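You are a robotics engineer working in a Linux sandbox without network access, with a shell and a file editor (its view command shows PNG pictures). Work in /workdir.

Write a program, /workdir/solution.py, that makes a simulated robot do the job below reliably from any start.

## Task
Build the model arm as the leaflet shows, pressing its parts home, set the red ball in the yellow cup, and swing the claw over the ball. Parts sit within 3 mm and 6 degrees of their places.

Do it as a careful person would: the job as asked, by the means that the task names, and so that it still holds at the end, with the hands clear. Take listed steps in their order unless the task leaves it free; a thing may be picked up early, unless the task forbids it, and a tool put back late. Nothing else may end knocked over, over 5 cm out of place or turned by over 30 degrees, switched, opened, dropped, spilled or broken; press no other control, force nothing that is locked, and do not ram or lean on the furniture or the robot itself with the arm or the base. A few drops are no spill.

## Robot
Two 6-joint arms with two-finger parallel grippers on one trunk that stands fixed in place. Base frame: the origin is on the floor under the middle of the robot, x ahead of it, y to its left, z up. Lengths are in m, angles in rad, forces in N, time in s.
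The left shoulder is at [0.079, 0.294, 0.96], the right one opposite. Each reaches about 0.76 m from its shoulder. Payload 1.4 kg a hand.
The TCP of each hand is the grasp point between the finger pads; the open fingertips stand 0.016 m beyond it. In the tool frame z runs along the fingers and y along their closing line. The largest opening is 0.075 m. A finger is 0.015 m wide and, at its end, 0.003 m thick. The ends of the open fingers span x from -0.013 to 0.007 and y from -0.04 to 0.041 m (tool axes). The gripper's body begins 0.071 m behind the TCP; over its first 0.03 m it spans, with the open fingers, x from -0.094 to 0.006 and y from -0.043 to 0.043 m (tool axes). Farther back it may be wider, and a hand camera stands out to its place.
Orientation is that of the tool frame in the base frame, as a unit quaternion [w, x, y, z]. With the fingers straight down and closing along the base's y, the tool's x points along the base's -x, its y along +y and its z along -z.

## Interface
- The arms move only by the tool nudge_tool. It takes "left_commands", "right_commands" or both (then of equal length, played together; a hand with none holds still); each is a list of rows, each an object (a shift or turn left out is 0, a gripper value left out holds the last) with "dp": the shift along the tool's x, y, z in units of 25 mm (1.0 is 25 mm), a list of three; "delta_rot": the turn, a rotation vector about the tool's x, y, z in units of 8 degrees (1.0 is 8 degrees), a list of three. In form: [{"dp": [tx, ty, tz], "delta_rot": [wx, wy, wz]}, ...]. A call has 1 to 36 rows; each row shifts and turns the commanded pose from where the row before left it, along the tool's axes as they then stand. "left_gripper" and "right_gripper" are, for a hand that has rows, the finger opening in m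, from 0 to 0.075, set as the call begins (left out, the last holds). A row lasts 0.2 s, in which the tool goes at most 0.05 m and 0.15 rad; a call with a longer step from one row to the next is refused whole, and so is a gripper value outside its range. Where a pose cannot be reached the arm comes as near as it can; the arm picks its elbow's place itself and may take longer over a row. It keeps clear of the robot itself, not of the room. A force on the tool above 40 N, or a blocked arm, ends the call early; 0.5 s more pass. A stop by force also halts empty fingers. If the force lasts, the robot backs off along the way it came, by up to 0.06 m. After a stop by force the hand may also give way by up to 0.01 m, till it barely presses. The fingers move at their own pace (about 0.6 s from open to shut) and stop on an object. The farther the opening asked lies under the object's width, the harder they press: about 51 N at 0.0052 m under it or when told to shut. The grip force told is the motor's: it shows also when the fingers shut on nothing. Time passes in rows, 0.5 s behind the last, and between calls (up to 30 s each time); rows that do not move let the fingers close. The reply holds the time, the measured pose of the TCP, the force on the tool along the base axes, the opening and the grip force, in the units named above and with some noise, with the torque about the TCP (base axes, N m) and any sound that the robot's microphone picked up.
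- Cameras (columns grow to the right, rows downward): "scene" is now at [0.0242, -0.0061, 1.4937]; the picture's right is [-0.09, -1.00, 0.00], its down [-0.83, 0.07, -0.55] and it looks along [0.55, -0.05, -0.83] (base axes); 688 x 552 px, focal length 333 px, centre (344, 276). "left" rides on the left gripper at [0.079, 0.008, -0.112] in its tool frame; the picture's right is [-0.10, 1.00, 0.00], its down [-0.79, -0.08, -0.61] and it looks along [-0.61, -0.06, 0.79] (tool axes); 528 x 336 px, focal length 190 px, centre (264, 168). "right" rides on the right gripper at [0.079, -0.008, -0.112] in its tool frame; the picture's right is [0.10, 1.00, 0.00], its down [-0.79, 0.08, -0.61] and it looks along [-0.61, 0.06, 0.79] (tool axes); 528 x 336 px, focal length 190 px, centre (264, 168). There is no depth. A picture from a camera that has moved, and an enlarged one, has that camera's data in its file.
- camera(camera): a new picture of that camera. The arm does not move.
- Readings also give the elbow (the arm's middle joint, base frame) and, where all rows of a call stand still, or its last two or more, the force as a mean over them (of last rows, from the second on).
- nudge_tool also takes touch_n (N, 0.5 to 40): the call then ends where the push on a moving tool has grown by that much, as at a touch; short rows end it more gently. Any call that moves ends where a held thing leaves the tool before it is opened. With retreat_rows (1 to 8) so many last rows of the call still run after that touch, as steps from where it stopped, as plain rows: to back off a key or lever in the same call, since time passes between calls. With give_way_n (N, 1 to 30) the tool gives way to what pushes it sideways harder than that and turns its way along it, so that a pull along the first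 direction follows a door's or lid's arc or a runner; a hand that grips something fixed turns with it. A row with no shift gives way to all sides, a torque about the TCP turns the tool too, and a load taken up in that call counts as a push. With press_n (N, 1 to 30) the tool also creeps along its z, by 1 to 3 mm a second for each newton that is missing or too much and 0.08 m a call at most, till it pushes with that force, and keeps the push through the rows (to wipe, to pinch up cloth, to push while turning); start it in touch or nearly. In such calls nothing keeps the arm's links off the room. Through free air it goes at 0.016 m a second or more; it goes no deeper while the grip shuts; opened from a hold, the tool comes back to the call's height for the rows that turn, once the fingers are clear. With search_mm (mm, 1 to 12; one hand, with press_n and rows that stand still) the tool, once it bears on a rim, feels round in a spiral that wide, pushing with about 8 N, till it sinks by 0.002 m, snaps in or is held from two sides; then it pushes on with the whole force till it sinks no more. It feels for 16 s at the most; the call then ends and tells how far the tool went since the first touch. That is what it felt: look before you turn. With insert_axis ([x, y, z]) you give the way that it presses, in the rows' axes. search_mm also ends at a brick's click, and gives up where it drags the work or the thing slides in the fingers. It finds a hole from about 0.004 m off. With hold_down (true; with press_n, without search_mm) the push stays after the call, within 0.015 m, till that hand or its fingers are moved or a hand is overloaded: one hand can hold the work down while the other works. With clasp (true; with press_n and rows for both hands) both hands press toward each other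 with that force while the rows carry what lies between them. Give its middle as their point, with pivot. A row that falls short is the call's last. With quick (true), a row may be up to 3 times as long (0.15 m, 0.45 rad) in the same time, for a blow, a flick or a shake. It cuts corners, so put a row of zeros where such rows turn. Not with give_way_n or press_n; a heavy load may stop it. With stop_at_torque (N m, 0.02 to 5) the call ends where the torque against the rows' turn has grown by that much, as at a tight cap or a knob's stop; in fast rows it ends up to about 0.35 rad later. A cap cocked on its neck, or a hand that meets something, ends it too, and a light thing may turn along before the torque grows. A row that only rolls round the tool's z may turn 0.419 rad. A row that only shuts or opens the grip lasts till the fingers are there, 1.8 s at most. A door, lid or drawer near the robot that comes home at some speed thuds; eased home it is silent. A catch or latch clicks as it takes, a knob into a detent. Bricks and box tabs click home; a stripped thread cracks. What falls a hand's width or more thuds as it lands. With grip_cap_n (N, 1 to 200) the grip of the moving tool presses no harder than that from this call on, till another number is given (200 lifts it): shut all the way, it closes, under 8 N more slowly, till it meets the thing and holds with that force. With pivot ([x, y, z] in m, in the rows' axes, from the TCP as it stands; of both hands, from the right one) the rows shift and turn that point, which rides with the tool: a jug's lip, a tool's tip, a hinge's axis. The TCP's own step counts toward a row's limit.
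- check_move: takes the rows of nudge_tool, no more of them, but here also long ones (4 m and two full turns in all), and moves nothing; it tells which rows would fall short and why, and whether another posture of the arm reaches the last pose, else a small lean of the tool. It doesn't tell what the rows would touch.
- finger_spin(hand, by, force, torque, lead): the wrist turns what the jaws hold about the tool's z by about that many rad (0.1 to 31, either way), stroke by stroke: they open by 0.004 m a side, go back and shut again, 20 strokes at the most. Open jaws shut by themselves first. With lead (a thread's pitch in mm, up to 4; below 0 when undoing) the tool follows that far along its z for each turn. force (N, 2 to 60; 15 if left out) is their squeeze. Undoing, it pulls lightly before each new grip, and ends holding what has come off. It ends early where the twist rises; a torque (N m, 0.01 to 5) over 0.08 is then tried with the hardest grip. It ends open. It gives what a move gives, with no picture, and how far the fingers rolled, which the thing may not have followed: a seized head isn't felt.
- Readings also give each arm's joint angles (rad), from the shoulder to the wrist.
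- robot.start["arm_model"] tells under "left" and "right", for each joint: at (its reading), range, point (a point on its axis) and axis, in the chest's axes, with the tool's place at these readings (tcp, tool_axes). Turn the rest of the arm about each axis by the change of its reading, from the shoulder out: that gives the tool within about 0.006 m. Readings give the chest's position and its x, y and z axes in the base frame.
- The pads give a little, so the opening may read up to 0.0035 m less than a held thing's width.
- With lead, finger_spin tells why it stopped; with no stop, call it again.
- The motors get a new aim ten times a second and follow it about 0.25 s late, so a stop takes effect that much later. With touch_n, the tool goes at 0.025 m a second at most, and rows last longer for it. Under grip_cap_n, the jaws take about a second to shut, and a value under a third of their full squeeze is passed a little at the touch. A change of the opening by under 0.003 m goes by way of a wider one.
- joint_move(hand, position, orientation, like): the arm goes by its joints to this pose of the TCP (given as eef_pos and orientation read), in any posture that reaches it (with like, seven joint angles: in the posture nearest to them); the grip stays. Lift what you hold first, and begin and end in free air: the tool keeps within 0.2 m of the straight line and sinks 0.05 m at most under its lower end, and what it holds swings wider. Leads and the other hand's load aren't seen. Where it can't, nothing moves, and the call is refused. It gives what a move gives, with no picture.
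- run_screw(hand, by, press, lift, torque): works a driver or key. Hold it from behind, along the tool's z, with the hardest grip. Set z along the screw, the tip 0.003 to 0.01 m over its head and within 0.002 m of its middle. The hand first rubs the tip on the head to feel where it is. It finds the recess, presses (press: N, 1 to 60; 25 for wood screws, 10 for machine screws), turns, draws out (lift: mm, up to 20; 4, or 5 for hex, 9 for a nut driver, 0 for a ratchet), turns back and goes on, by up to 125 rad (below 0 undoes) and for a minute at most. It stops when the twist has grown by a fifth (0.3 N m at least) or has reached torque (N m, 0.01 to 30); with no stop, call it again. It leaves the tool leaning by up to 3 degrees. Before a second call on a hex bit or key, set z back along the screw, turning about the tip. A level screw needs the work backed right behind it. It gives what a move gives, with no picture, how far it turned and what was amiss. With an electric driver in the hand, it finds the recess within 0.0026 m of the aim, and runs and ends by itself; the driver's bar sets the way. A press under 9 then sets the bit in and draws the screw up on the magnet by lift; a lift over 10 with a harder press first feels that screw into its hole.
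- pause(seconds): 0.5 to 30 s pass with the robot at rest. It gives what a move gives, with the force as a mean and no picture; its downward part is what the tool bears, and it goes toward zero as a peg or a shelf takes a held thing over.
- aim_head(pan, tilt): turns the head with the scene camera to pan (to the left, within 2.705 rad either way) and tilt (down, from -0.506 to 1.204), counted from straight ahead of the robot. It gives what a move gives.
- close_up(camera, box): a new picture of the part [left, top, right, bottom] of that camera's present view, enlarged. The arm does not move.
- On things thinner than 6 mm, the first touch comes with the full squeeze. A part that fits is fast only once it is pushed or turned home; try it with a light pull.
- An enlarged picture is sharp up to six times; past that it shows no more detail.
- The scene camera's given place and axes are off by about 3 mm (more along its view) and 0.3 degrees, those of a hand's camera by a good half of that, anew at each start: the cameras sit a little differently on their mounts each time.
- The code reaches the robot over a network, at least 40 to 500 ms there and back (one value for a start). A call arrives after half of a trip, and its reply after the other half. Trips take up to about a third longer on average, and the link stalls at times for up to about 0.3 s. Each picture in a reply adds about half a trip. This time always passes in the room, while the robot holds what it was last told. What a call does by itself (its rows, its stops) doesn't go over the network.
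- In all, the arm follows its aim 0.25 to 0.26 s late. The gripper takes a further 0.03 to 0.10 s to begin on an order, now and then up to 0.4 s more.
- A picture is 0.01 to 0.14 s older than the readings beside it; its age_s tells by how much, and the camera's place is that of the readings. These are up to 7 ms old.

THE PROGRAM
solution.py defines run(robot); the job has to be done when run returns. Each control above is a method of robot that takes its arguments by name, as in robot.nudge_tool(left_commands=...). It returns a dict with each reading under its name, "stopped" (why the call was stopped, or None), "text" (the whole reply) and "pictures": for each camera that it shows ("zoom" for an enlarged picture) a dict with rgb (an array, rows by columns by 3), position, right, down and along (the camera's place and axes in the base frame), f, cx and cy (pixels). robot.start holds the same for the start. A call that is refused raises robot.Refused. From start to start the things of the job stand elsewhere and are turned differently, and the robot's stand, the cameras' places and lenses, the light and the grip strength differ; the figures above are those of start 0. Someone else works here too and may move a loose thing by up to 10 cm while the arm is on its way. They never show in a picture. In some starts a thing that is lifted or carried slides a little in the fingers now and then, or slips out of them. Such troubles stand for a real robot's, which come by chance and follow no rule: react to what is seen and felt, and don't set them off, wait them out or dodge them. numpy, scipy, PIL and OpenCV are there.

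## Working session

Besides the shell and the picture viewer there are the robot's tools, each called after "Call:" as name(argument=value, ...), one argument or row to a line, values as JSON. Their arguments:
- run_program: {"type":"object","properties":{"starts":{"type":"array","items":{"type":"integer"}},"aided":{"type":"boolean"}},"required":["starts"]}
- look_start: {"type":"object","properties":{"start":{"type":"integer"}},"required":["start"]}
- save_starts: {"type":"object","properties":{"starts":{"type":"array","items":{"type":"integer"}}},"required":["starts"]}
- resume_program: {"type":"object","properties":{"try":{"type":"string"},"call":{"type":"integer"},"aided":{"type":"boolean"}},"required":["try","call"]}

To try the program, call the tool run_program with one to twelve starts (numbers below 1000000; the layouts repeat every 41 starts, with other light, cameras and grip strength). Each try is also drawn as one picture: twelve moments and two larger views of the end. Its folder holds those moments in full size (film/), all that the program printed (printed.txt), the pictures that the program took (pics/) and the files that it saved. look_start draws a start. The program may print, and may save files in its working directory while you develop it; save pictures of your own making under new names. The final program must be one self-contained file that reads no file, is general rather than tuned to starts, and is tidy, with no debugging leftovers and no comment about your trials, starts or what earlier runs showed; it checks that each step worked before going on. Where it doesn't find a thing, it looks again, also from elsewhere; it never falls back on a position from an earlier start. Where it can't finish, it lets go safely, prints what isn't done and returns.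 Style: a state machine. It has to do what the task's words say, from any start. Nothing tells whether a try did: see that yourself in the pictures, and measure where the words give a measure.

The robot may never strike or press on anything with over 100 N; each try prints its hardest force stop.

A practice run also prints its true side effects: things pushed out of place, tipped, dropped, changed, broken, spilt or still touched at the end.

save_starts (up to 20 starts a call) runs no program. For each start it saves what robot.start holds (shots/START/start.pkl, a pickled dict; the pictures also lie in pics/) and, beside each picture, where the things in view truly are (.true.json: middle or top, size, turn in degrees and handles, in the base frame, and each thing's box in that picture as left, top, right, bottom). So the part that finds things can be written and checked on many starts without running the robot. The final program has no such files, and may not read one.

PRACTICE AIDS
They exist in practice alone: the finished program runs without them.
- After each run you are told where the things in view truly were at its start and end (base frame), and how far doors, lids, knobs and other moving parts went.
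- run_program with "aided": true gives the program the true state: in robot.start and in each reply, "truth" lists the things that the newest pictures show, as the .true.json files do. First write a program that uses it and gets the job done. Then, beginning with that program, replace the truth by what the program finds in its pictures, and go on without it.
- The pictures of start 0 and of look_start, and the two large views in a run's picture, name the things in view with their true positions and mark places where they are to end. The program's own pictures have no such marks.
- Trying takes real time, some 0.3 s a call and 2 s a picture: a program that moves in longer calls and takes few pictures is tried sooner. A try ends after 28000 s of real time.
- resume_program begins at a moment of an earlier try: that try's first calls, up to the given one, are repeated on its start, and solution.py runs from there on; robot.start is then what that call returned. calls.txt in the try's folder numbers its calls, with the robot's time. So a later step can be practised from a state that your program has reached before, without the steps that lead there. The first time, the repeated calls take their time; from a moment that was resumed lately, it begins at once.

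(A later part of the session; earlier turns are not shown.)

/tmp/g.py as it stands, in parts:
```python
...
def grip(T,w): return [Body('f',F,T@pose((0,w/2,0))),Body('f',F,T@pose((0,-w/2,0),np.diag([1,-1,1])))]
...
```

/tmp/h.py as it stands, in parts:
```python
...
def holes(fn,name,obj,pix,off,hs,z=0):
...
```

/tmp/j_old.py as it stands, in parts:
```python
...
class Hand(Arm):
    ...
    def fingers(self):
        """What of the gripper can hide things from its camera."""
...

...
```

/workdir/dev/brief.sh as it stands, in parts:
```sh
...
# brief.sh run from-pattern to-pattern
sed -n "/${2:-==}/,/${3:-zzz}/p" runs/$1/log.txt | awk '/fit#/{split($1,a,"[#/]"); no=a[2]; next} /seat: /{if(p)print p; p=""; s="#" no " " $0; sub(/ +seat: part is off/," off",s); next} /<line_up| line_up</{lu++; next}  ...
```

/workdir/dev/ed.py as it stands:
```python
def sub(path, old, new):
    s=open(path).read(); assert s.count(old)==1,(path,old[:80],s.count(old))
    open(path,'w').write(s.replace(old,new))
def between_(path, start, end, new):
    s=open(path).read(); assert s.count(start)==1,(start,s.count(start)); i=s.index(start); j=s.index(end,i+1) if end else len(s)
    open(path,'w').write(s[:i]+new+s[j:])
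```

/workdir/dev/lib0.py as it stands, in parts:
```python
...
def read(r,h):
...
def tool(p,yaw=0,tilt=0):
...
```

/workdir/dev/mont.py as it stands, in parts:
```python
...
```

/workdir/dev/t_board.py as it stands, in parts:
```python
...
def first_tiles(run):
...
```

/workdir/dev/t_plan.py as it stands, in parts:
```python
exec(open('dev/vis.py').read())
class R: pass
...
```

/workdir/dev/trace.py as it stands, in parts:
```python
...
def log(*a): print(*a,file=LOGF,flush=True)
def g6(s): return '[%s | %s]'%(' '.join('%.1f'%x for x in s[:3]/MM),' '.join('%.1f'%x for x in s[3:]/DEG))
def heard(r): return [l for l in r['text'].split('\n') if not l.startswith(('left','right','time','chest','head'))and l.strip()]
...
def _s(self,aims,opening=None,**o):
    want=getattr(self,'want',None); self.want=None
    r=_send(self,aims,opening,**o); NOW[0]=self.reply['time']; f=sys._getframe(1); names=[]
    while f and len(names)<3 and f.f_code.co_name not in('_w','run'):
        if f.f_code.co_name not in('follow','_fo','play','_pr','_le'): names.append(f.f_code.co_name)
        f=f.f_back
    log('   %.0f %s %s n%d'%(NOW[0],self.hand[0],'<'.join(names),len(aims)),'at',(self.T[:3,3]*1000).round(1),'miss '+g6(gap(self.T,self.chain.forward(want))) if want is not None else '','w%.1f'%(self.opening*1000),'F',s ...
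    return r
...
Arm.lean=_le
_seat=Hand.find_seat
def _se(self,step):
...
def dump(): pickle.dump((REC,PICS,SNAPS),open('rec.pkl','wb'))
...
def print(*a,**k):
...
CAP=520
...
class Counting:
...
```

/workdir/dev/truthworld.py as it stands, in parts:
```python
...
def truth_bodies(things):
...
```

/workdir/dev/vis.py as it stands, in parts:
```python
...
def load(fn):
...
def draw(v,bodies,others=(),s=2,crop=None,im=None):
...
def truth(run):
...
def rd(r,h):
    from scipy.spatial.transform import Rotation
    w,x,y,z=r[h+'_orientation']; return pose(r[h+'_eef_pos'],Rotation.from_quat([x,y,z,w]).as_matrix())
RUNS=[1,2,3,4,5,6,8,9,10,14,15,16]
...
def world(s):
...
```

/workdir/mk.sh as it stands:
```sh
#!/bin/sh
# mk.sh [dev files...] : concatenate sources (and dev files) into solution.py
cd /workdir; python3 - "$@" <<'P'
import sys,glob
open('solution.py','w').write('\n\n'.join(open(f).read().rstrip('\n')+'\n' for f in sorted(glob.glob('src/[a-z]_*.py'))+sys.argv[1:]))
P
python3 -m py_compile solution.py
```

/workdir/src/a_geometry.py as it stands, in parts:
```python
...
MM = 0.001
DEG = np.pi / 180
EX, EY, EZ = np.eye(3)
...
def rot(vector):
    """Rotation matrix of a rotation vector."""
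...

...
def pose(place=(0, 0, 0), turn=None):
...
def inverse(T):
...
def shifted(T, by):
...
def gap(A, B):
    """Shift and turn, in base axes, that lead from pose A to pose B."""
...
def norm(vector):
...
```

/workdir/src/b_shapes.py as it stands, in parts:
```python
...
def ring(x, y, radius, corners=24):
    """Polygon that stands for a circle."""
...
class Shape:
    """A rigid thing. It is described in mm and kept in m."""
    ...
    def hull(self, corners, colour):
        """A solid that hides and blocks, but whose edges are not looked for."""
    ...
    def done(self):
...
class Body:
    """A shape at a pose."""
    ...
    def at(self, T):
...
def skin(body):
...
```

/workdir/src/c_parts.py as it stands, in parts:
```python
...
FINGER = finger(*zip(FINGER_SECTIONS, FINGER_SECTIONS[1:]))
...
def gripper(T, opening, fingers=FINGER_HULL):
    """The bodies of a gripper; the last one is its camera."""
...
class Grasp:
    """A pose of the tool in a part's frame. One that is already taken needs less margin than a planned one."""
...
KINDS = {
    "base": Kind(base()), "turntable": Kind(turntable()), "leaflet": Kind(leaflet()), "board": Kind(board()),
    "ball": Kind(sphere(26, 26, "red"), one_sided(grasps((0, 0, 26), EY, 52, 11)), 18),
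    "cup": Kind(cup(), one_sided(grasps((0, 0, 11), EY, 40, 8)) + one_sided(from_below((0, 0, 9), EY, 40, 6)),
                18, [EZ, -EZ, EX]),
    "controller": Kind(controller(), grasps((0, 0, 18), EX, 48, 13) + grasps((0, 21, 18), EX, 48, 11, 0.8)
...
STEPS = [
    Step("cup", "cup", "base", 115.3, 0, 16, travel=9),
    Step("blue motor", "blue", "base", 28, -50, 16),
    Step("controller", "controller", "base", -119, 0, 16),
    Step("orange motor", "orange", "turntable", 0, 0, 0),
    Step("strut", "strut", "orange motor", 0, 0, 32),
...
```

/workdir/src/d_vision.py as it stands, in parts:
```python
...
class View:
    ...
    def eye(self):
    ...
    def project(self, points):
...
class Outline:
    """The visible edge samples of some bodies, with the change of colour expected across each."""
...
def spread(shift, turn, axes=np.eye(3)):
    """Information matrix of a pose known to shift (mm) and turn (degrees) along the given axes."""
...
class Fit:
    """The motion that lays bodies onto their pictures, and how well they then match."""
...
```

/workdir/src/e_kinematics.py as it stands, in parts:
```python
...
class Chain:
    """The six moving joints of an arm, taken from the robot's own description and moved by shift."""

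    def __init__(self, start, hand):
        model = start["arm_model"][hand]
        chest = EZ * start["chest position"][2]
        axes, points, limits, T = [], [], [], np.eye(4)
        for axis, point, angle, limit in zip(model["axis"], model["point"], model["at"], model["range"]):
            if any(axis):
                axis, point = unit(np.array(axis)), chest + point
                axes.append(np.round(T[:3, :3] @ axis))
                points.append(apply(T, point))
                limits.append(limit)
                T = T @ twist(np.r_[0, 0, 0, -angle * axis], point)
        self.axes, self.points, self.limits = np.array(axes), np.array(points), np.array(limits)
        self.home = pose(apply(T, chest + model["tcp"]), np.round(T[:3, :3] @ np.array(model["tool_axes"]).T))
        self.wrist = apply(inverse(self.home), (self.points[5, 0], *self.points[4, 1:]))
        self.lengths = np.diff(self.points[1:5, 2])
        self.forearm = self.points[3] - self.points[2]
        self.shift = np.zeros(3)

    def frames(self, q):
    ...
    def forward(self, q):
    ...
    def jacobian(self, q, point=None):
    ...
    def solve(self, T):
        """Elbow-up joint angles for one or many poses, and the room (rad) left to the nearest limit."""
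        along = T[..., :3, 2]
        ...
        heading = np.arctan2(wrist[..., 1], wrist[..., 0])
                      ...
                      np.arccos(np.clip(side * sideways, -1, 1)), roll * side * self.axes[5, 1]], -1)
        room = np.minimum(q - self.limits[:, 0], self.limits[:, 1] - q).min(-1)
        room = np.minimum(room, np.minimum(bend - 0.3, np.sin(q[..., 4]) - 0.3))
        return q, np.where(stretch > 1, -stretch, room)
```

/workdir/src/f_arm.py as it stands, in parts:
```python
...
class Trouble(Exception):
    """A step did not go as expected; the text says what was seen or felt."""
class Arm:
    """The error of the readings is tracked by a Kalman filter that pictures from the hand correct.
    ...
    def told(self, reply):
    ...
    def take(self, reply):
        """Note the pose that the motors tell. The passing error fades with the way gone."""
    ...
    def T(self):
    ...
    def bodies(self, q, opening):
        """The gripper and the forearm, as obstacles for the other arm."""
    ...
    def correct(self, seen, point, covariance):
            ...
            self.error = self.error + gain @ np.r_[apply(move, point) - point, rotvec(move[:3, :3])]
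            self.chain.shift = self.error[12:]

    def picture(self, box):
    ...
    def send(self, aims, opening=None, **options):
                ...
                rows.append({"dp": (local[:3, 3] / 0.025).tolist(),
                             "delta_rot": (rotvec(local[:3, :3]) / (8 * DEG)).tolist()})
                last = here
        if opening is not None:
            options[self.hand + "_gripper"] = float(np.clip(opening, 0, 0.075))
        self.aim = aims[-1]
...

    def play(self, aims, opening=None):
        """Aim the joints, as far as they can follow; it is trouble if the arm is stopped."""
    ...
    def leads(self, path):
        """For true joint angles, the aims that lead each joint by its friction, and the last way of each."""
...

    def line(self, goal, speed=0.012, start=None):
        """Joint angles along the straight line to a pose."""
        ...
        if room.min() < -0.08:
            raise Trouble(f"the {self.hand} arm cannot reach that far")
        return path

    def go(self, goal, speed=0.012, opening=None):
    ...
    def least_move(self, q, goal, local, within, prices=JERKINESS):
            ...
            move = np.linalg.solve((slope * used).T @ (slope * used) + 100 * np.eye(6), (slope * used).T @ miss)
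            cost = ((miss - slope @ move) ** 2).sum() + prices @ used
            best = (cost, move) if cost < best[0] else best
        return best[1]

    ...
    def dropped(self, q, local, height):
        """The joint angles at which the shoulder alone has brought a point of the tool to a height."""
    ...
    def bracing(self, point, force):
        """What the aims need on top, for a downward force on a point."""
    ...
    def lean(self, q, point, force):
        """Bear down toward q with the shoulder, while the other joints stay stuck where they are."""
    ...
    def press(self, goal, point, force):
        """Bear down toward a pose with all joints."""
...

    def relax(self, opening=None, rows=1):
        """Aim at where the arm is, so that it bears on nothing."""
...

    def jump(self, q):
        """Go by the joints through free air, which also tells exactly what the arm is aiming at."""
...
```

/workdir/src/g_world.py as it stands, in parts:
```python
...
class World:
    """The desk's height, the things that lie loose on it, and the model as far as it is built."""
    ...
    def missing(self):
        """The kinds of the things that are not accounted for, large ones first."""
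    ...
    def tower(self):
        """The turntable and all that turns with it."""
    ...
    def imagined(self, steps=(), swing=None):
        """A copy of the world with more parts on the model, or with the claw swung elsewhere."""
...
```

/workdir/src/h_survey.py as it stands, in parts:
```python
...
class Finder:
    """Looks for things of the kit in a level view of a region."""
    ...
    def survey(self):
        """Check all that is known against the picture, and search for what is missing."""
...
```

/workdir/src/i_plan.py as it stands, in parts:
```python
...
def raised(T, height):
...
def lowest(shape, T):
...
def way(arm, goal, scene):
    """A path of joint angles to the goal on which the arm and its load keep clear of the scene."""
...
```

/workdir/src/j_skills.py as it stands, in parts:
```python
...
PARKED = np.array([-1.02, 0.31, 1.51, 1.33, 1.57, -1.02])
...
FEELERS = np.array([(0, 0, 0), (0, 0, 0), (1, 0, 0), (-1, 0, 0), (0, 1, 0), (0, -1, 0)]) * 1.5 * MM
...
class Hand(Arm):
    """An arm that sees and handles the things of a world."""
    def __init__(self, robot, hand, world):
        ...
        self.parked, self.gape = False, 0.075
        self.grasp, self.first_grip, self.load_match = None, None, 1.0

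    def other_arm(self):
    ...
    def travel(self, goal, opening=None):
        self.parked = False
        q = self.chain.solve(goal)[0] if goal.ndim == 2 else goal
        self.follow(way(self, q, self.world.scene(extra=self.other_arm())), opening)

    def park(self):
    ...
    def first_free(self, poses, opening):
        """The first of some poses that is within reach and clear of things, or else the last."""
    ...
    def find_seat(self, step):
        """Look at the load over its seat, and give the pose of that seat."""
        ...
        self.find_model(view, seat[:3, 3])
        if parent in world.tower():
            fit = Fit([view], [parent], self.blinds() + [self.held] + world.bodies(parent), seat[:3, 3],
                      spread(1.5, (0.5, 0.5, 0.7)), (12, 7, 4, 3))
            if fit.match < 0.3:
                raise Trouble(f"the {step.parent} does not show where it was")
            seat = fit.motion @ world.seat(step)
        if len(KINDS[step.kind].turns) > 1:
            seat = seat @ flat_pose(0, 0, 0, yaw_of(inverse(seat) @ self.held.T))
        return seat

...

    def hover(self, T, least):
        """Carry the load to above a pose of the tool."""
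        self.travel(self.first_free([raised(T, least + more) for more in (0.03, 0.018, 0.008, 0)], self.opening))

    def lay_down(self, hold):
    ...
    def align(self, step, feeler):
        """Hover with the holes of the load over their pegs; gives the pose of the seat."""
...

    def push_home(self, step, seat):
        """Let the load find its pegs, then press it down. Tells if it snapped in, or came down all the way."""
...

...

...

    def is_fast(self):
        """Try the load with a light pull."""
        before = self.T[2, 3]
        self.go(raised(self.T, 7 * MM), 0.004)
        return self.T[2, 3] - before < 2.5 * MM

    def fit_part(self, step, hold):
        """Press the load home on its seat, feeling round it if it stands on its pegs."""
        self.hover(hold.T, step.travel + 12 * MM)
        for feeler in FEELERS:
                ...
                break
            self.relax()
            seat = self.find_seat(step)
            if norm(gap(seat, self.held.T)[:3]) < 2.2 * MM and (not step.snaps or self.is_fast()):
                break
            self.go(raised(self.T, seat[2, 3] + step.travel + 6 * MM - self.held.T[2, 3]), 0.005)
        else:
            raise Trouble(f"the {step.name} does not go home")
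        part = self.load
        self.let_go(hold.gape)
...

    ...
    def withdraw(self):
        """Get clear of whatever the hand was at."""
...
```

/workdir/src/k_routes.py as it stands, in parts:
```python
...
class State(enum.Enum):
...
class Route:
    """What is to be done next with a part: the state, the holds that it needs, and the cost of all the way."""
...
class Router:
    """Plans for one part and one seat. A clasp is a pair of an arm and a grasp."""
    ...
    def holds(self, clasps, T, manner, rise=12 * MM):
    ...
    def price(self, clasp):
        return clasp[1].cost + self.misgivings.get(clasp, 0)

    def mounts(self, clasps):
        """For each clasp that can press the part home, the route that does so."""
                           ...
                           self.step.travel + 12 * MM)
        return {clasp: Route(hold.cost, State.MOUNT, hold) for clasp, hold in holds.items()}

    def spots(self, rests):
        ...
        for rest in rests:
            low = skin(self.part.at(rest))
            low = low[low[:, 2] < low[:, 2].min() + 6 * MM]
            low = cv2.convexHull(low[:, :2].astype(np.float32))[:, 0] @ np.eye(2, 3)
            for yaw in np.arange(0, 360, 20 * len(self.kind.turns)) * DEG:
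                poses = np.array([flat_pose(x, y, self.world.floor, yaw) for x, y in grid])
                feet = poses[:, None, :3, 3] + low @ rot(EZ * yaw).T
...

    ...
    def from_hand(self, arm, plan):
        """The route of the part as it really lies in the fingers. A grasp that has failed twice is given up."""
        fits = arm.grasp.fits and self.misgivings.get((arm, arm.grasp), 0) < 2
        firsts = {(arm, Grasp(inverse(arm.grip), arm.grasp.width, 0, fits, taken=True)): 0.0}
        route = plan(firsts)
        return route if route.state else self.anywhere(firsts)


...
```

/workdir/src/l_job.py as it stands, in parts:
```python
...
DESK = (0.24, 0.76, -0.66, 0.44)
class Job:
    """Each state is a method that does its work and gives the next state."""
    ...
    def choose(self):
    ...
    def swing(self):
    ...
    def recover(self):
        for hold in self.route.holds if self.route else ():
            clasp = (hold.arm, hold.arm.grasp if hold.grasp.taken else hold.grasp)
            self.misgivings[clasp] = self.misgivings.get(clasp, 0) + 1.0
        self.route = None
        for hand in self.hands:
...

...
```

```bash
cd /workdir && python3 - <<'P'
exec(open('dev/ed.py').read())
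e='src/e_kinematics.py'
sub(e,'''        self.shift = np.zeros(3)
''','''        self.shift, self.bias = np.zeros(3), np.zeros(6)
''')
sub(e,'''    """The six moving joints of an arm, taken from the robot's own description and moved by shift."""
''','''    """The six moving joints of an arm, taken from the robot's own description.

    The whole arm stands off by shift, and the limits of its joints by bias.
    """
''')
sub(e,'''        room = np.minimum(q - self.limits[:, 0], self.limits[:, 1] - q).min(-1)
''','''        room = np.minimum(q - self.bias - self.limits[:, 0], self.limits[:, 1] - q + self.bias).min(-1)
''')
f='src/f_arm.py'
sub(f,'''            self.chain.shift = self.error[12:]
''','''            self.chain.shift, self.chain.bias = self.error[12:], self.error[:6]
''')
sub(f,'''    def line(self, goal''','''    def clipped(self, q):
        """The nearest true joint angles that the arm can reach against its friction."""
        return np.clip(q, self.chain.limits[:, 0] + self.offset + 0.03, self.chain.limits[:, 1] + self.offset - 0.03)

    def attainable(self, q):
        """Where the wrist is at a limit, the tool keeps its place and gives up some of its turn."""
        place, q = self.chain.forward(q)[:3, 3], np.r_[q[:3], self.clipped(q)[3:]]
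        for _ in range(2):
            q[:3] += np.linalg.solve(self.chain.jacobian(q)[:3, :3], place - self.chain.forward(q)[:3, 3])
        return q

    def line(self, goal''')
sub(f,'''            raise Trouble(f"the {self.hand} arm cannot reach that far")
        return path
''','''            raise Trouble(f"the {self.hand} arm cannot reach that far")
        return np.array([self.attainable(q) for q in path])
''')
sub(f,'''            cost = ((miss - slope @ move) ** 2).sum() + prices @ used
''','''            move = (self.clipped(q + move) - q) * used
            cost = ((miss - slope @ move) ** 2).sum() + prices @ used
''')
sub(f,'''    def relax(self''','''    def wiggle(self, goal, point, force, radius):
        """Bear down toward a pose and circle round it, which frees the joints to give way."""
        poses = [shifted(goal, (x, y, 0)) for x, y in [*ring(0, 0, radius, 8)] * 2 + [(0, 0)] * 2]
        self.play(self.leads(self.chain.solve(np.array(poses))[0])[0] + self.bracing(point, force))

    def relax(self''')
j='src/j_skills.py'
sub(j,'''        self.grasp, self.first_grip, self.load_match = None, None, 1.0
''','''        self.grasp, self.first_grip, self.load_match, self.seat_error = None, None, 1.0, np.eye(4)
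''')
sub(j,'''        q = self.chain.solve(goal)[0] if goal.ndim == 2 else goal
''','''        q = self.attainable(self.chain.solve(goal)[0]) if goal.ndim == 2 else goal
''')
between_(j,'''        if parent in world.tower():
''','''        if len(KINDS[step.kind].turns) > 1:
            seat = seat''','''        if parent in world.tower():
            fit = Fit([view], [parent], self.blinds() + [self.held] + world.bodies(parent), seat[:3, 3],
                      spread(1.5, (0.5, 0.5, 0.7)), (12, 7, 4, 3))
            if fit.count > 40 and fit.match < 0.3:
                raise Trouble(f"the {step.parent} does not show where it was")
            self.seat_error = fit.motion if fit.count > 40 else self.seat_error
        seat = self.seat_error @ world.seat(step)
''')
sub(j,'''    def hover(self, T, least):
        """Carry the load to above a pose of the tool."""
        self.travel(self.first_free([raised(T, least + more) for more in (0.03, 0.018, 0.008, 0)], self.opening))
''','''    def hover(self, T, least, target=None):
        """Carry the load to above a pose of the tool, and a little aside if it would hide a target from there."""
        def shows(tool):
            self.camera.T = tool @ self.mount
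            blinds = gripper(tool, self.opening, FINGER)[:3] + [self.load.at(tool @ self.grip)]
            return len(Outline(self.camera, [target], blinds)) > 90

        poses = [raised(T, least + more) for more in (0.03, 0.018, 0.008, 0)]
        if target and not shows(poses[0]):
            aside = [tool @ pose(EY * side) for tool in poses[:2] for side in (0.03, -0.03, 0.045, -0.045)]
            poses = list(filter(shows, aside)) + poses
        self.travel(self.first_free(poses, self.opening))
''')
between_(j,'    def push_home(self','    def is_fast(self','''    def height_over(self, seat):
        return self.held.T[2, 3] - seat[2, 3]

    def has_snapped(self):
        return "snap" in self.reply["text"]

    def find_pegs(self, step, seat):
        """Let the load down, and wiggle it if it stands on its pegs. Tells if they have gone into its holes."""
        landing = self.dropped(self.q, self.grip[:3, 3], seat[2, 3] + step.travel - 2 * MM)
        entry = raised(seat, step.travel - 4 * MM) @ inverse(self.grip)
        for force, radius in ((1.0, 0), (3.0, 0), (3.0, 1.2 * MM), (3.0, 2.4 * MM)):
            if radius:
                self.wiggle(entry, seat[:3, 3], min(force, step.force), radius)
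            else:
                self.lean(landing, seat[:3, 3], min(force, step.force))
            if self.has_snapped() or self.height_over(seat) < max(step.travel - 4.5 * MM, 3 * MM):
                return True
        return False

    def press_home(self, step, seat):
        """Press the load down its pegs, ever harder. Tells if it snapped in, or came down all the way."""
        force = 2.0
        while force <= step.force and not self.has_snapped():
            before = self.height_over(seat)
            self.press(raised(seat, max(before - 5 * MM, 0)) @ inverse(self.grip), seat[:3, 3], force)
            force += 2.0 * (before - self.height_over(seat) < 1.5 * MM)
        return self.has_snapped() or (not step.snaps and self.height_over(seat) < 1.5 * MM)

    def grip_higher(self, gape):
        """Take a load that is on its pegs anew, if the fingertips may be what keeps it from going down."""
        held = self.held
        if lowest(FINGER, self.T) < held.T[2, 3] + 5 * MM:
            self.play([self.aim], gape)
            self.go(raised(self.T, 3 * MM), 0.004)
            self.play([self.aim], 0.0)
            self.grip = self.first_grip = inverse(self.T) @ held.T

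''')
between_(j,'        self.hover(hold.T, step.travel + 12 * MM)','''        else:
            raise Trouble(f"the {step.name} does not go home")''','''        self.seat_error = np.eye(4)
        self.hover(hold.T, step.travel + 12 * MM, self.world.model[step.parent])
        for feeler in FEELERS:
            seat = self.align(step, feeler)
            if self.find_pegs(step, seat) and self.press_home(step, seat):
                break
            self.relax()
            seat = self.find_seat(step)
            off = norm(gap(seat, self.held.T)[:3])
            if off < 2.2 * MM and not step.snaps:
                break
            if off < 4.5 * MM:
                self.grip_higher(hold.gape)
                if self.press_home(step, seat) or (step.snaps and self.is_fast()):
                    break
            self.go(raised(self.T, step.travel + 6 * MM - self.height_over(seat)), 0.005)
''')
sub(j,'''        before = self.T[2, 3]
        self.go(raised(self.T, 7 * MM), 0.004)
''','''        self.relax()
        before = self.T[2, 3]
        self.go(raised(self.T, 7 * MM), 0.004)
''')
k='src/k_routes.py'
sub(k,'''        return clasp[1].cost + self.misgivings.get(clasp, 0)
''','''        """The cost of a clasp, with that of the troubles that it and its like have had."""
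        arm, grasp = clasp
        return grasp.cost + self.misgivings.get(clasp, 0) + self.misgivings.get((arm, grasp.width), 0)
''')
sub(k,'''        return {clasp: Route(hold.cost, State.MOUNT, hold) for clasp, hold in holds.items()}
''','''        return {clasp: Route(hold.cost + clasp[1].taken * clasp[1].cost, State.MOUNT, hold)
                for clasp, hold in holds.items()}
''')
sub(k,'''        """The route of the part as it really lies in the fingers. A grasp that has failed twice is given up."""
        fits = arm.grasp.fits and self.misgivings.get((arm, arm.grasp), 0) < 2
        firsts = {(arm, Grasp(inverse(arm.grip), arm.grasp.width, 0, fits, taken=True)): 0.0}
''','''        """The route of the part as it really lies in the fingers. A grasp that has failed is rather changed."""
        doubt = 3 * self.misgivings.get((arm, arm.grasp), 0) ** 2
        firsts = {(arm, Grasp(inverse(arm.grip), arm.grasp.width, doubt, arm.grasp.fits, taken=True)): 0.0}
''')
sub(k,'''            low = skin(self.part.at(rest))
            low = low[low[:, 2] < low[:, 2].min() + 6 * MM]
            low = cv2.convexHull(low[:, :2].astype(np.float32))[:, 0] @ np.eye(2, 3)
''','''            low = skin(self.part.at(rest))
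            if any(rest is steady for steady in self.kind.rests):
                low = low[low[:, 2] < low[:, 2].min() + 6 * MM]
            low = cv2.convexHull(low[:, :2].astype(np.float32))[:, 0] @ np.eye(2, 3)
''')
l='src/l_job.py'
sub(l,'''            clasp = (hold.arm, hold.arm.grasp if hold.grasp.taken else hold.grasp)
            self.misgivings[clasp] = self.misgivings.get(clasp, 0) + 1.0
''','''            grasp = hold.arm.grasp if hold.grasp.taken else hold.grasp
            for key in ((hold.arm, grasp), (hold.arm, grasp.width)):
                self.misgivings[key] = self.misgivings.get(key, 0) + 1.0
''')
P
cat > dev/resume.py <<'E'
import os,re
def restore(robot,run,call):
    n=int(run.split('start')[1]); st=pickle.load(open('/workdir/shots/%d/start.pkl'%n,'rb')); now=robot.start
    r=Counting(robot); r.start=st; j=Job(r)
    sn=pickle.loads([s for c,s in pickle.load(open('/workdir/runs/%s/rec.pkl'%run,'rb'))[2] if c==call][-1]); w=j.world
    w.floor=sn['floor']; w.loose=[Body(n,KINDS[n].shape,T) for n,T in sn['loose']]; w.model={k:Body(n,KINDS[n].shape,T) for k,(n,T) in sn['model'].items()}
    for k in sn['clutter']: sh=Shape(); sh.hull(k/MM,'black'); w.clutter.append(Body('clutter',sh.done(),np.eye(4)))
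    now=robot.pause(seconds=0.5)
    for h,d in zip(j.hands,sn['hands']):
        for k,v in d.items():
            if k not in('load','grasp'): setattr(h,k,v)
        h.chain.shift,h.chain.bias=h.error[12:],h.error[:6]; h.take(now)
        if d['load']:
            h.load=Body(d['load'],KINDS[d['load']].shape,np.eye(4)); w.carried.append(h.load); T,wd,f=d['grasp']; h.grasp=Grasp(T,wd,0,f)
    return j
def carry_on(j,state=State.CHOOSE):
    j.begin=lambda: state
    j.run()
E
cat > dev/e21.py <<'E'
def run(robot):
    global CAP; CAP=900
    try:
        j=restore(robot,'020_start1',451); JOB[0]=j
        j.choose(); hold,=j.route.holds; a=hold.arm; st=j.step; a.hover(hold.T,st.travel+12*MM,j.world.model['boom'])
        for k,(m,f) in enumerate([('w',(0,0)),('w',(1.5,0)),('w',(-1.5,0)),('w',(0,1.5)),('w',(0,-1.5)),('w',(2,2)),('w',(-2,-2)),('w',(-2,2)),('w',(2,-2)),('s',(0,0)),('s',(2,2)),('s',(-2,-2))]):
            seat=a.align(st,np.r_[f,0]*MM); o='TRIAL %s %s:'%(m,f)
            if m=='w':
                landing=a.dropped(a.q,a.grip[:3,3],seat[2,3]+st.travel-2*MM); entry=raised(seat,st.travel-4*MM)@inverse(a.grip)
                a.lean(landing,seat[:3,3],2.0); o+=' l%.1f'%(a.height_over(seat)/MM)
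                for r in (1.2,2.4,3.5):
                    if a.height_over(seat)>4.5*MM: a.wiggle(entry,seat[:3,3],3.0,r*MM); o+=' w%.1f %.1f'%(r,a.height_over(seat)/MM)
                a.relax()
            else:
                ax=(a.told(a.reply)[:3,:3].T@-EZ).tolist()
                rep=robot.nudge_tool(right_commands=[{'dp':[0,0,0]}]*3,press_n=5,search_mm=3,insert_axis=ax); a.aim=a.motors; a.take(rep); a.aim=a.motors; o+=' %.1f %s'%(a.height_over(seat)/MM,heard(rep))
            s2=a.find_seat(st); log(o,'| seen',g6(gap(s2,a.held.T)),'swing %.1f'%(j.world.swing()/DEG))
            a.go(raised(a.T,st.travel+(6 if m=='w' else 20)*MM-a.height_over(s2)),0.005)
            if m=='s': a.jump(a.read)
        seat=a.align(st,np.zeros(3)); ok=a.find_pegs(st,seat); log('TRIAL pegs',ok)
        if ok:
            st.force=10; log('TRIAL home',a.press_home(st,seat),heard(a.reply)); st.force=6; log('TRIAL fast',a.is_fast())
        a.withdraw(); carry_on(j)
    except Capped: print('capped')
    except Exception: log(traceback.format_exc()); raise
    finally: dump()
E
./mk.sh dev/trace.py dev/resume.py dev/e21.py; python3 - <<'P'
import pickle
print([c for c,s in pickle.load(open('/workdir/runs/020_start1/rec.pkl','rb'))[2]])
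P
sed -n '449,453p' runs/020_start1/calls.txt; sed -n '/call 431 HAND/,/call 451/p' runs/020_start1/log.txt | tail -5 | cut -c1-150
```

```text
[12, 25, 40, 55, 65, 79, 93, 106, 123, 138, 150, 164, 178, 195, 207, 223, 237, 249, 264, 277, 288, 302, 313, 322, 339, 359, 369, 381, 394, 418, 431, 451]
449 802.9 s nudge_tool
450 803.7 s joint_move
451 803.8 s close_up
452 812.3 s nudge_tool
453 816.2 s nudge_tool
   796 l let_go<take_over<hand_over n1 at [500.6 107.2 901.6]  w18.6 F [1.0, -0.7, -0.2] 
   798 l go<take_over<hand_over n10 at [500.2 132.  945.5] miss [-0.9 0.3 -0.7 | 0.1 0.2 0.1] w18.6 F [0.5, 0.5, -0.6] 
   803 l travel<park<take_over n21 at [206.2 594.5 964.4] miss [-1.6 1.9 -1.9 | -0.3 0.6 -0.2] w18.6 F [-1.0, -1.9, 0.6] 
     fit#113/373 find_load jaw [-0.1 -0.0 -1.1 | 0.0 -0.5 0.0] m0.77 n113
== 803 call 451 MOUNT jaw R(570,-292,151)t20/g42 c0.6 route 0.6
```

Call:
resume_program(
  try="020_start1",
  call=451,
)

```text
start 1: the program crashed; ended at 817 s after 4 calls; force stops 0; side effects: arm jaw0 is still touched; picture: runs/021_start1/film.png
truly, at the start (base frame, m): arm base middle [0.522, -0.425, 0.753], turned -2.0 degrees; counterweight middle [0.516, -0.082, 0.75], turned -72.0 degrees; claw jaw middle [0.42, -0.072, 0.756], turned -175.0 degrees; counterweight middle [0.529, -0.214, 0.745], turned -162.0 degrees; claw jaw middle [0.514, -0.292, 0.751], turned 6.0 degrees; red ball middle [0.463, -0.566, 0.766], turned -107.0 degrees; arm controller middle [0.525, 0.18, 0.761], turned -90.0 degrees; blue-hub motor middle [0.562, 0.018, 0.761], turned -69.0 degrees; ball cup middle [0.495, 0.005, 0.755], turned -90.0 degrees; orange-hub motor middle [0.49, 0.092, 0.766], turned -90.0 degrees; slanted strut middle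 [0.367, 0.069, 0.782], turned 89.0 degrees; boom middle [0.426, 0.102, 0.767], turned -90.0 degrees; green-hub motor middle [0.43, -0.234, 0.756], turned 168.0 degrees; turntable middle [0.477, -0.424, 0.766], turned to 0.0 degrees (shut 0.0, open 100.0); main keyboard grave key middle [0.459, -0.646, 0.757], slid to -0.0 (shut 0.0, open 0.004); main keyboard first control key middle [0.387, -0.669, 0.757], slid to -0.0 (shut 0.0, open 0.004)
truly, at the end (base frame, m): arm base middle [0.522, -0.425, 0.753], turned -2.0 degrees; counterweight middle [0.46, -0.422, 0.791], turned -90.0 degrees; claw jaw middle [0.553, -0.275, 0.93], turned 53.0 degrees; counterweight middle [0.44, -0.419, 0.771], turned -157.0 degrees; claw jaw middle [0.524, -0.294, 0.751], turned -50.0 degrees; red ball middle [0.463, -0.566, 0.766], turned -107.0 degrees; arm controller middle [0.402, -0.421, 0.773], turned -2.0 degrees; blue-hub motor middle [0.518, -0.241, 0.754], turned -24.0 degrees; ball cup middle [0.637, -0.429, 0.767], turned -150.0 degrees; orange-hub motor middle [0.485, -0.43, 0.793], turned 53.0 degrees; slanted strut middle [0.419, -0.338, 0.766], turned 59.0 degrees; boom middle [0.544, -0.374, 0.769], turned 19.0 degrees; green-hub motor middle [0.434, -0.294, 0.77], turned 61.0 degrees; turntable middle [0.477, -0.424, 0.766], turned to 0.0 degrees (shut 0.0, open 100.0); arm leaflet middle [0.695, -0.082, 0.873], turned -90.0 degrees; spare mouse second button middle [0.746, -0.41, 0.764], slid to -0.0 (shut 0.0, open 0.001)
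truly, parts that move: turntable turns from 0 (shut) to 100 (open) degrees: 0 at the start, 0 to 0 on the way, 0 at the end; main keyboard grave key slides from 0 (shut) to 4 (open) mm: -0 at the start, -0 to -0 on the way, -0 at the end; main keyboard first control key slides from 0 (shut) to 4 (open) mm: -0 at the start, -0 to -0 on the way, -0 at the end; main keyboard first system key slides from 0 (shut) to 4 (open) mm: -0 at the start, -0 to -0 on the way, -0 at the end; main keyboard first shift key slides from 0 (shut) to 4 (open) mm: -0 at the start, -0 to -0 on the way, -0 at the end; spare mouse second button slides from 0 (shut) to 1 (open) mm: -0 at the start, -0 to -0 on the way, -0 at the end; main keyboard escape key slides from 0 (shut) to 4 (open) mm: -0 at the start, -0 to -0 on the way, -0 at the end; spare monitor screen turns from 0 (shut) to 14 (open) degrees: -0 at the start, -0 to -0 on the way, -0 at the end
Traceback (most recent call last):
  File "solution.py", line 2770, in run
    seat=a.align(st,np.r_[f,0]*MM); o='TRIAL %s %s:'%(m,f)
  File "solution.py", line 2038, in align
    seat = shifted(self.find_seat(step), feeler)
                   ~~~~~~~~~~~~~~^^^^^^
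  File "solution.py", line 2700, in _se
    s=_seat(self,step); log('    seat: part is off',g6(gap(s,self.held.T)),'swing %.1f'%(self.world.swing()/DEG),'grip',g6(gap(self.grasp.T,inverse(self.grip)))); return s
  File "solution.py", line 1933, in find_seat
    raise Trouble(f"the {step.parent} does not show where it was")
<run_path>.Trouble: the boom does not show where it was
```

```bash
cd /workdir && cat > dev/t_survey.py <<'E'
exec(open('dev/t_board.py').read().split("if __name__")[0]); exec(open('dev/truthworld.py').read())
_s=Finder.search; LOG=[]
def s2(self,n,r,*a,**k):
    x=_s(self,n,r,*a,**k); LOG.append('%s%s %.2f'%(n[:4],'+' if len(r)>1 else '',x[0])); return x
Finder.search=s2
def tiles_of(run): 
    try: return first_tiles(run) or 1/0
    except Exception: return [load(f[:-4]) for f in sorted(glob.glob(run+'/pics/*zoom.png'))[:8]]
for a in sys.argv[1:]:
    a=a if '_' in a else '009_start'+a; s=int(a.split('start')[1])%41
    LOG.clear(); r='runs/'+a; t0=time.time(); w=World(); F=Finder(tiles_of(r),w,DESK)
    if os.path.exists(r+'/truth.pkl'): tb=truth_bodies(truth(r))
    elif os.path.exists('shots/%d'%s): tb=truth_bodies([t for f in glob.glob('shots/%d/pics/*.true.json'%s) for t in (lambda d:d if isinstance(d,list) else d['things'])(json.load(open(f)))])
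    else: tb=[]
    F.survey(); m=w.missing(); t1=time.time()
    bad=[]
    for t in tb:
        c=[b for b in w.bodies() if b.name==t.name and norm((b.middle-t.middle)[:2])<.022]
        if not c: bad.append(t.name)
        elif t.name not in('jaw','cup','weight','ball','turntable') and abs(gap(t.T,c[0].T)[5])>.1: bad.append(t.name+' yaw')
    print(a,'%.0fs'%(t1-t0),'missing',m,'BAD',bad,'tt %.1f'%np.degrees(gap(w.model['base'].T,w.model['turntable'].T)[5]),len(w.clutter),[l for l in LOG if float(l.split()[1])<.6],flush=True)
    pickle.dump((w.floor,[(b.name,b.T) for b in w.loose],{n:b.T for n,b in w.model.items()},[(b.shape.solids[0]['corners']) for b in w.clutter]),open('dev/world%d.pkl'%s,'wb'))
    im=draw(F.view,w.loose+list(w.model.values()),s=1)
    for b in w.clutter: c=b.shape.solids[0]['corners']; cv2.polylines(im,[F.view.project(c[:len(c)//2]).astype(np.int32)],True,(0,255,255),3)
    cv2.imwrite('/tmp/s%d.png'%s,im)
E
export OMP_NUM_THREADS=1 OPENBLAS_NUM_THREADS=1; (python3 dev/t_survey.py 1 2 3 4 5 6 8 9 > /tmp/a.txt 2>&1 & python3 dev/t_survey.py 10 14 15 16 020_start4 020_start9 020_start10 020_start1 > /tmp/b.txt 2>&1; wait); cat /tmp/a.txt /tmp/b.txt
```

```text
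009_start1 48s missing [] BAD [] tt 55.0 3 ['gree 0.51']
009_start2 60s missing ['blue'] BAD ['blue'] tt 54.8 3 ['blue 0.18', 'blue+ 0.39', 'blue+ 0.47']
009_start3 28s missing [] BAD [] tt 54.9 3 []
009_start4 27s missing [] BAD [] tt 55.0 4 []
009_start5 28s missing [] BAD [] tt 55.1 4 []
009_start6 63s missing [] BAD ['jaw'] tt 55.0 4 ['jaw 0.29']
009_start8 26s missing [] BAD [] tt 55.2 3 []
009_start9 30s missing [] BAD [] tt 54.9 3 []
009_start10 66s missing [] BAD [] tt 54.9 2 ['jaw 0.34']
009_start14 29s missing [] BAD [] tt 55.0 4 []
009_start15 29s missing [] BAD [] tt 55.1 4 []
009_start16 29s missing [] BAD [] tt 55.0 3 []
020_start4 26s missing [] BAD [] tt 54.4 4 []
020_start9 26s missing [] BAD [] tt 54.9 3 []
020_start10 60s missing [] BAD [] tt 54.9 2 ['jaw 0.50']
020_start1 49s missing [] BAD [] tt 55.1 3 ['gree 0.51']
```

```bash
cd /workdir && cat > dev/t_fake.py <<'E'
exec(open('dev/vis.py').read())
class Fake:
    class Refused(Exception): pass
    def __init__(s,n): s.start=pickle.load(open('shots/%d/start.pkl'%n,'rb')); s.r=dict(s.start); s.T={h:rd(s.start,h) for h in('left','right')}; s.rows=0
    def reply(s):
        for h,T in s.T.items():
            x,y,z,w=Rotation.from_matrix(T[:3,:3]).as_quat(); s.r[h+'_eef_pos']=T[:3,3]; s.r[h+'_orientation']=[w,x,y,z]
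        s.r['stopped']=None; s.r['text']=''; return dict(s.r)
    def nudge_tool(s,**k):
        for h in s.T:
            for row in k.get(h+'_commands',[]): s.T[h]=s.T[h]@pose(np.array(row['dp'])*.025,rot(np.array(row['delta_rot'])*8*DEG)); s.rows+=1
            if h+'_gripper' in k: s.r[h+'_width']=max(k[h+'_gripper'],.02)
        return s.reply()
    def joint_move(s,hand,position,orientation): s.T[hand]=rd({'_eef_pos':position,'_orientation':orientation},''); return s.reply()
r=Fake(9); j=Job(r); w=world(9); j.world=w
for h in j.hands: h.world=w; h.jump(PARKED); h.parked=True; h.band*=0; h.FRICTION=h.band
w.model=w.imagined(STEPS[:5]).model; boom=[b for b in w.loose if b.name=='boom'][0]; w.loose=[b for b in w.loose if b.name in('board','leaflet')]
st=STEPS[5]; R=Router(w,j.hands,boom,st,{}); m=R.mounts(R.clasps)
for (a,g),route in sorted(m.items(),key=lambda p:p[1].cost)[:4]:
    hold,=route.holds; a.load=boom; a.grasp=g; a.grip=inverse(g.T); a.opening=.02; r.r[a.hand+'_width']=.02; t=time.time()
    a.hover(hold.T,.022,w.model['strut']); print(a.hand,np.degrees(np.arccos(-hold.T[2,2])),gap(hold.T,a.T)*1000,time.time()-t)
    a.go(raised(hold.T,.016)); print(a.find_pegs(st,w.seat(st)),a.height_over(w.seat(st))); a.wiggle(a.T,a.T[:3,3],3,.002); a.grip_higher(.03); print(a.press_home(st,w.seat(st)),a.is_fast()); a.load=None; a.go(raised(a.T,.05)); a.park()
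E
export OMP_NUM_THREADS=1 OPENBLAS_NUM_THREADS=1; python3 dev/t_fake.py; (LIM=9 /usr/bin/time -v python3 dev/t_plan.py 4 8 > /tmp/a.txt 2>&1 & LIM=9 python3 dev/t_plan.py 9 10 > /tmp/b.txt 2>&1; wait); grep -v '^\s' /tmp/a.txt; grep Maximum /tmp/a.txt; cat /tmp/b.txt
```

```text
right 29.938536633307674 [17.26 24.79 54.11  1.92 -4.14  0.84] 0.13166284561157227
True 0.0049292760831108895
False False
left 43.938163596722205 [ 0.22 -0.06 54.71 -2.93 -3.99 -0.7 ] 0.2718663215637207
True 0.001405817977645718
False False
right 37.93829443306817 [ 0.06 -0.02 52.23  0.12 -0.4   0.27] 0.07969307899475098
True 0.0035872208128144845
False False
left 49.93805849483236 [ 0.05  0.05 52.33 -0.11 -0.83 -0.45] 0.36060142517089844
True -0.0009740669066441443
False False
bash: line 243: /usr/bin/time: No such file or directory
== start 9
20.3 boom PICK:jaw R(639,-197,13)t40/g30L c2.3 STAG:jaw R(463,178,18)t39/g30 c0.5 PICK L(430,348,5)t0/g38 c0.2 STAG L(475,285,5)t0/g38 c0.1 PICK L(475,285,5)t44/g38 c0.2 MOUN L(518,-125,135)t44/g38 c0.1 24s
9.1 right ja PICK L(494,103,18)t11/g29 c1.1 HAND L(447,70,160)t43/g23 c0.0 R(447,70,160)t54/g42 c0.0 MOUN R(622,-213,151)t44/g42 c0.3 6s
total 60s
== start 10
10.2 left jaw SWIN R(559,-329,135)t30/g38 c1.9 to 20 PICK L(623,-39,19)t34/g24 c1.3 HAND L(494,70,160)t63/g18 c0.0 R(494,70,160)t51/g42 c0.0 MOUN R(615,-458,151)t44/g42 c0.2 6s
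14.5 right ja PICK R(525,-188,13)t5/g24 c0.2 STAG R(509,18,19)t11/g24 c0.4 PICK L(509,18,19)t19/g28L c2.1 HAND L(504,0,130)t47/g22 c0.0 R(504,0,130)t73/g42 c0.0 MOUN R(591,-468,151)t38/g42 c0.2 18s
total 53s
```

```bash
cd /workdir && export OMP_NUM_THREADS=1 OPENBLAS_NUM_THREADS=1; sed -i 's/^    print(.total %.0fs.%(time.time()-T0))/    import resource; print("total %.0fs"%(time.time()-T0),resource.getrusage(0).ru_maxrss\/\/1024,"MB")/' dev/t_plan.py; (LIM=9 python3 dev/t_plan.py 4 2 > /tmp/a.txt 2>&1 & LIM=9 python3 dev/t_plan.py 8 6 > /tmp/b.txt 2>&1; wait); cat /tmp/a.txt /tmp/b.txt
```

```text
== start 4
9.5 boom PICK L(475,246,5)t38/g38 c0.3 HAND L(473,70,160)t32/g32 c0.0 R(473,70,160)t51/g38 c0.0 MOUN R(487,-273,135)t38/g38 c0.1 6s
total 54s 103 MB
== start 2
99.0 blue mot missing 0s
12.7 controll PICK L(580,236,5)t20/g66 c0.2 STAG L(545,225,5)t20/g66 c0.2 PICK L(545,225,5)t38/g66 c0.2 HAND L(482,70,160)t51/g60 c0.0 R(482,70,160)t32/g66 c0.0 MOUN R(522,-174,16)t38/g66 c0.1 24s
19.9 boom PICK:jaw R(649,-339,13)t34/g30L c2.3 STAG:jaw R(521,52,18)t33/g30 c0.5 PICK L(480,198,5)t10/g38 c0.2 STAG L(577,110,5)t10/g38 c1.0 PICK L(577,110,5)t30/g38 c0.4 HAND L(452,0,220)t36/g32 c0.0 R(452,0,220)t43/g38 c0.0 MOUN R(540,-263,135)t38/g38 c0.1 41s
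10.2 right ja PICK L(521,52,18)t18/g24 c0.7 HAND L(492,0,130)t49/g18 c0.0 R(492,0,130)t63/g42 c0.0 MOUN R(640,-354,151)t38/g42 c1.8 4s
total 103s 115 MB
== start 8
22.0 strut PICK:jaw R(635,-215,13)t34/g30L c4.0 STAG:jaw R(456,132,19)t34/g22L c4.0 PICK R(481,90,5)t38/g38 c0.1 MOUN R(463,-173,60)t38/g38 c0.2 36s
9.5 right ja PICK L(370,-16,13)t15/g24L c1.8 HAND L(426,70,160)t36/g18 c0.0 R(426,70,160)t57/g42 c0.0 MOUN R(589,-272,151)t38/g42 c0.2 7s
total 102s 115 MB
== start 6
14.4 boom PICK:jaw R(559,-349,13)t12/g30L c2.1 STAG:jaw R(401,88,18)t10/g30 c0.2 PICK L(359,180,5)t10/g38 c0.2 STAG L(463,60,5)t10/g38 c0.2 PICK R(463,60,5)t20/g38 c0.1 MOUN R(467,-270,135)t20/g38 c0.1 36s
total 81s 115 MB
```

```bash
cd /workdir && sed -i 's/^CAP=520/CAP=1000/' dev/trace.py && python3 - <<'P'
exec(open('dev/ed.py').read())
sub('dev/trace.py','''_seat=Hand.find_seat''','''_wig=Arm.wiggle
def _wi(self,goal,point,force,radius):
    _wig(self,goal,point,force,radius); log('      wiggle %.1f N'%(radius/MM),'part-point',((self.held.T[:3,3]-point)*1000).round(1))
Arm.wiggle=_wi
_seat=Hand.find_seat''')
sub('dev/trace.py',"'_pr','_le')","'_pr','_le','_wi')")
P
sed -i 's/(lean|press)</(lean|press|wiggle)</; s/(press|lean) \[0-9/(press|lean|wiggle) [0-9/' dev/brief.sh; cat dev/brief.sh | tail -1 | cut -c1-500; ./mk.sh dev/trace.py; mkdir -p bak/src022; cp src/*.py bak/src022/
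```

```text
sed -n "/${2:-==}/,/${3:-zzz}/p" runs/$1/log.txt | awk '/fit#/{split($1,a,"[#/]"); no=a[2]; next} /seat: /{if(p)print p; p=""; s="#" no " " $0; sub(/ +seat: part is off/," off",s); next} /<line_up| line_up</{lu++; next} / (lean|press|wiggle)</{if(s){print s, "lu" lu; lu=0; s=""}; h=($0~/snap/)?"SNAP":""; next} /(press|lean|wiggle) [0-9.]+ N/{x=$0; sub(/.*part-point/,"",x); gsub(/ +/," ",x); p=p " " substr($1,1,1) $2 x h; next} /go<fit_part|let_go<fit/{if(p)print p; p=""; if(s)print "    after" s
```

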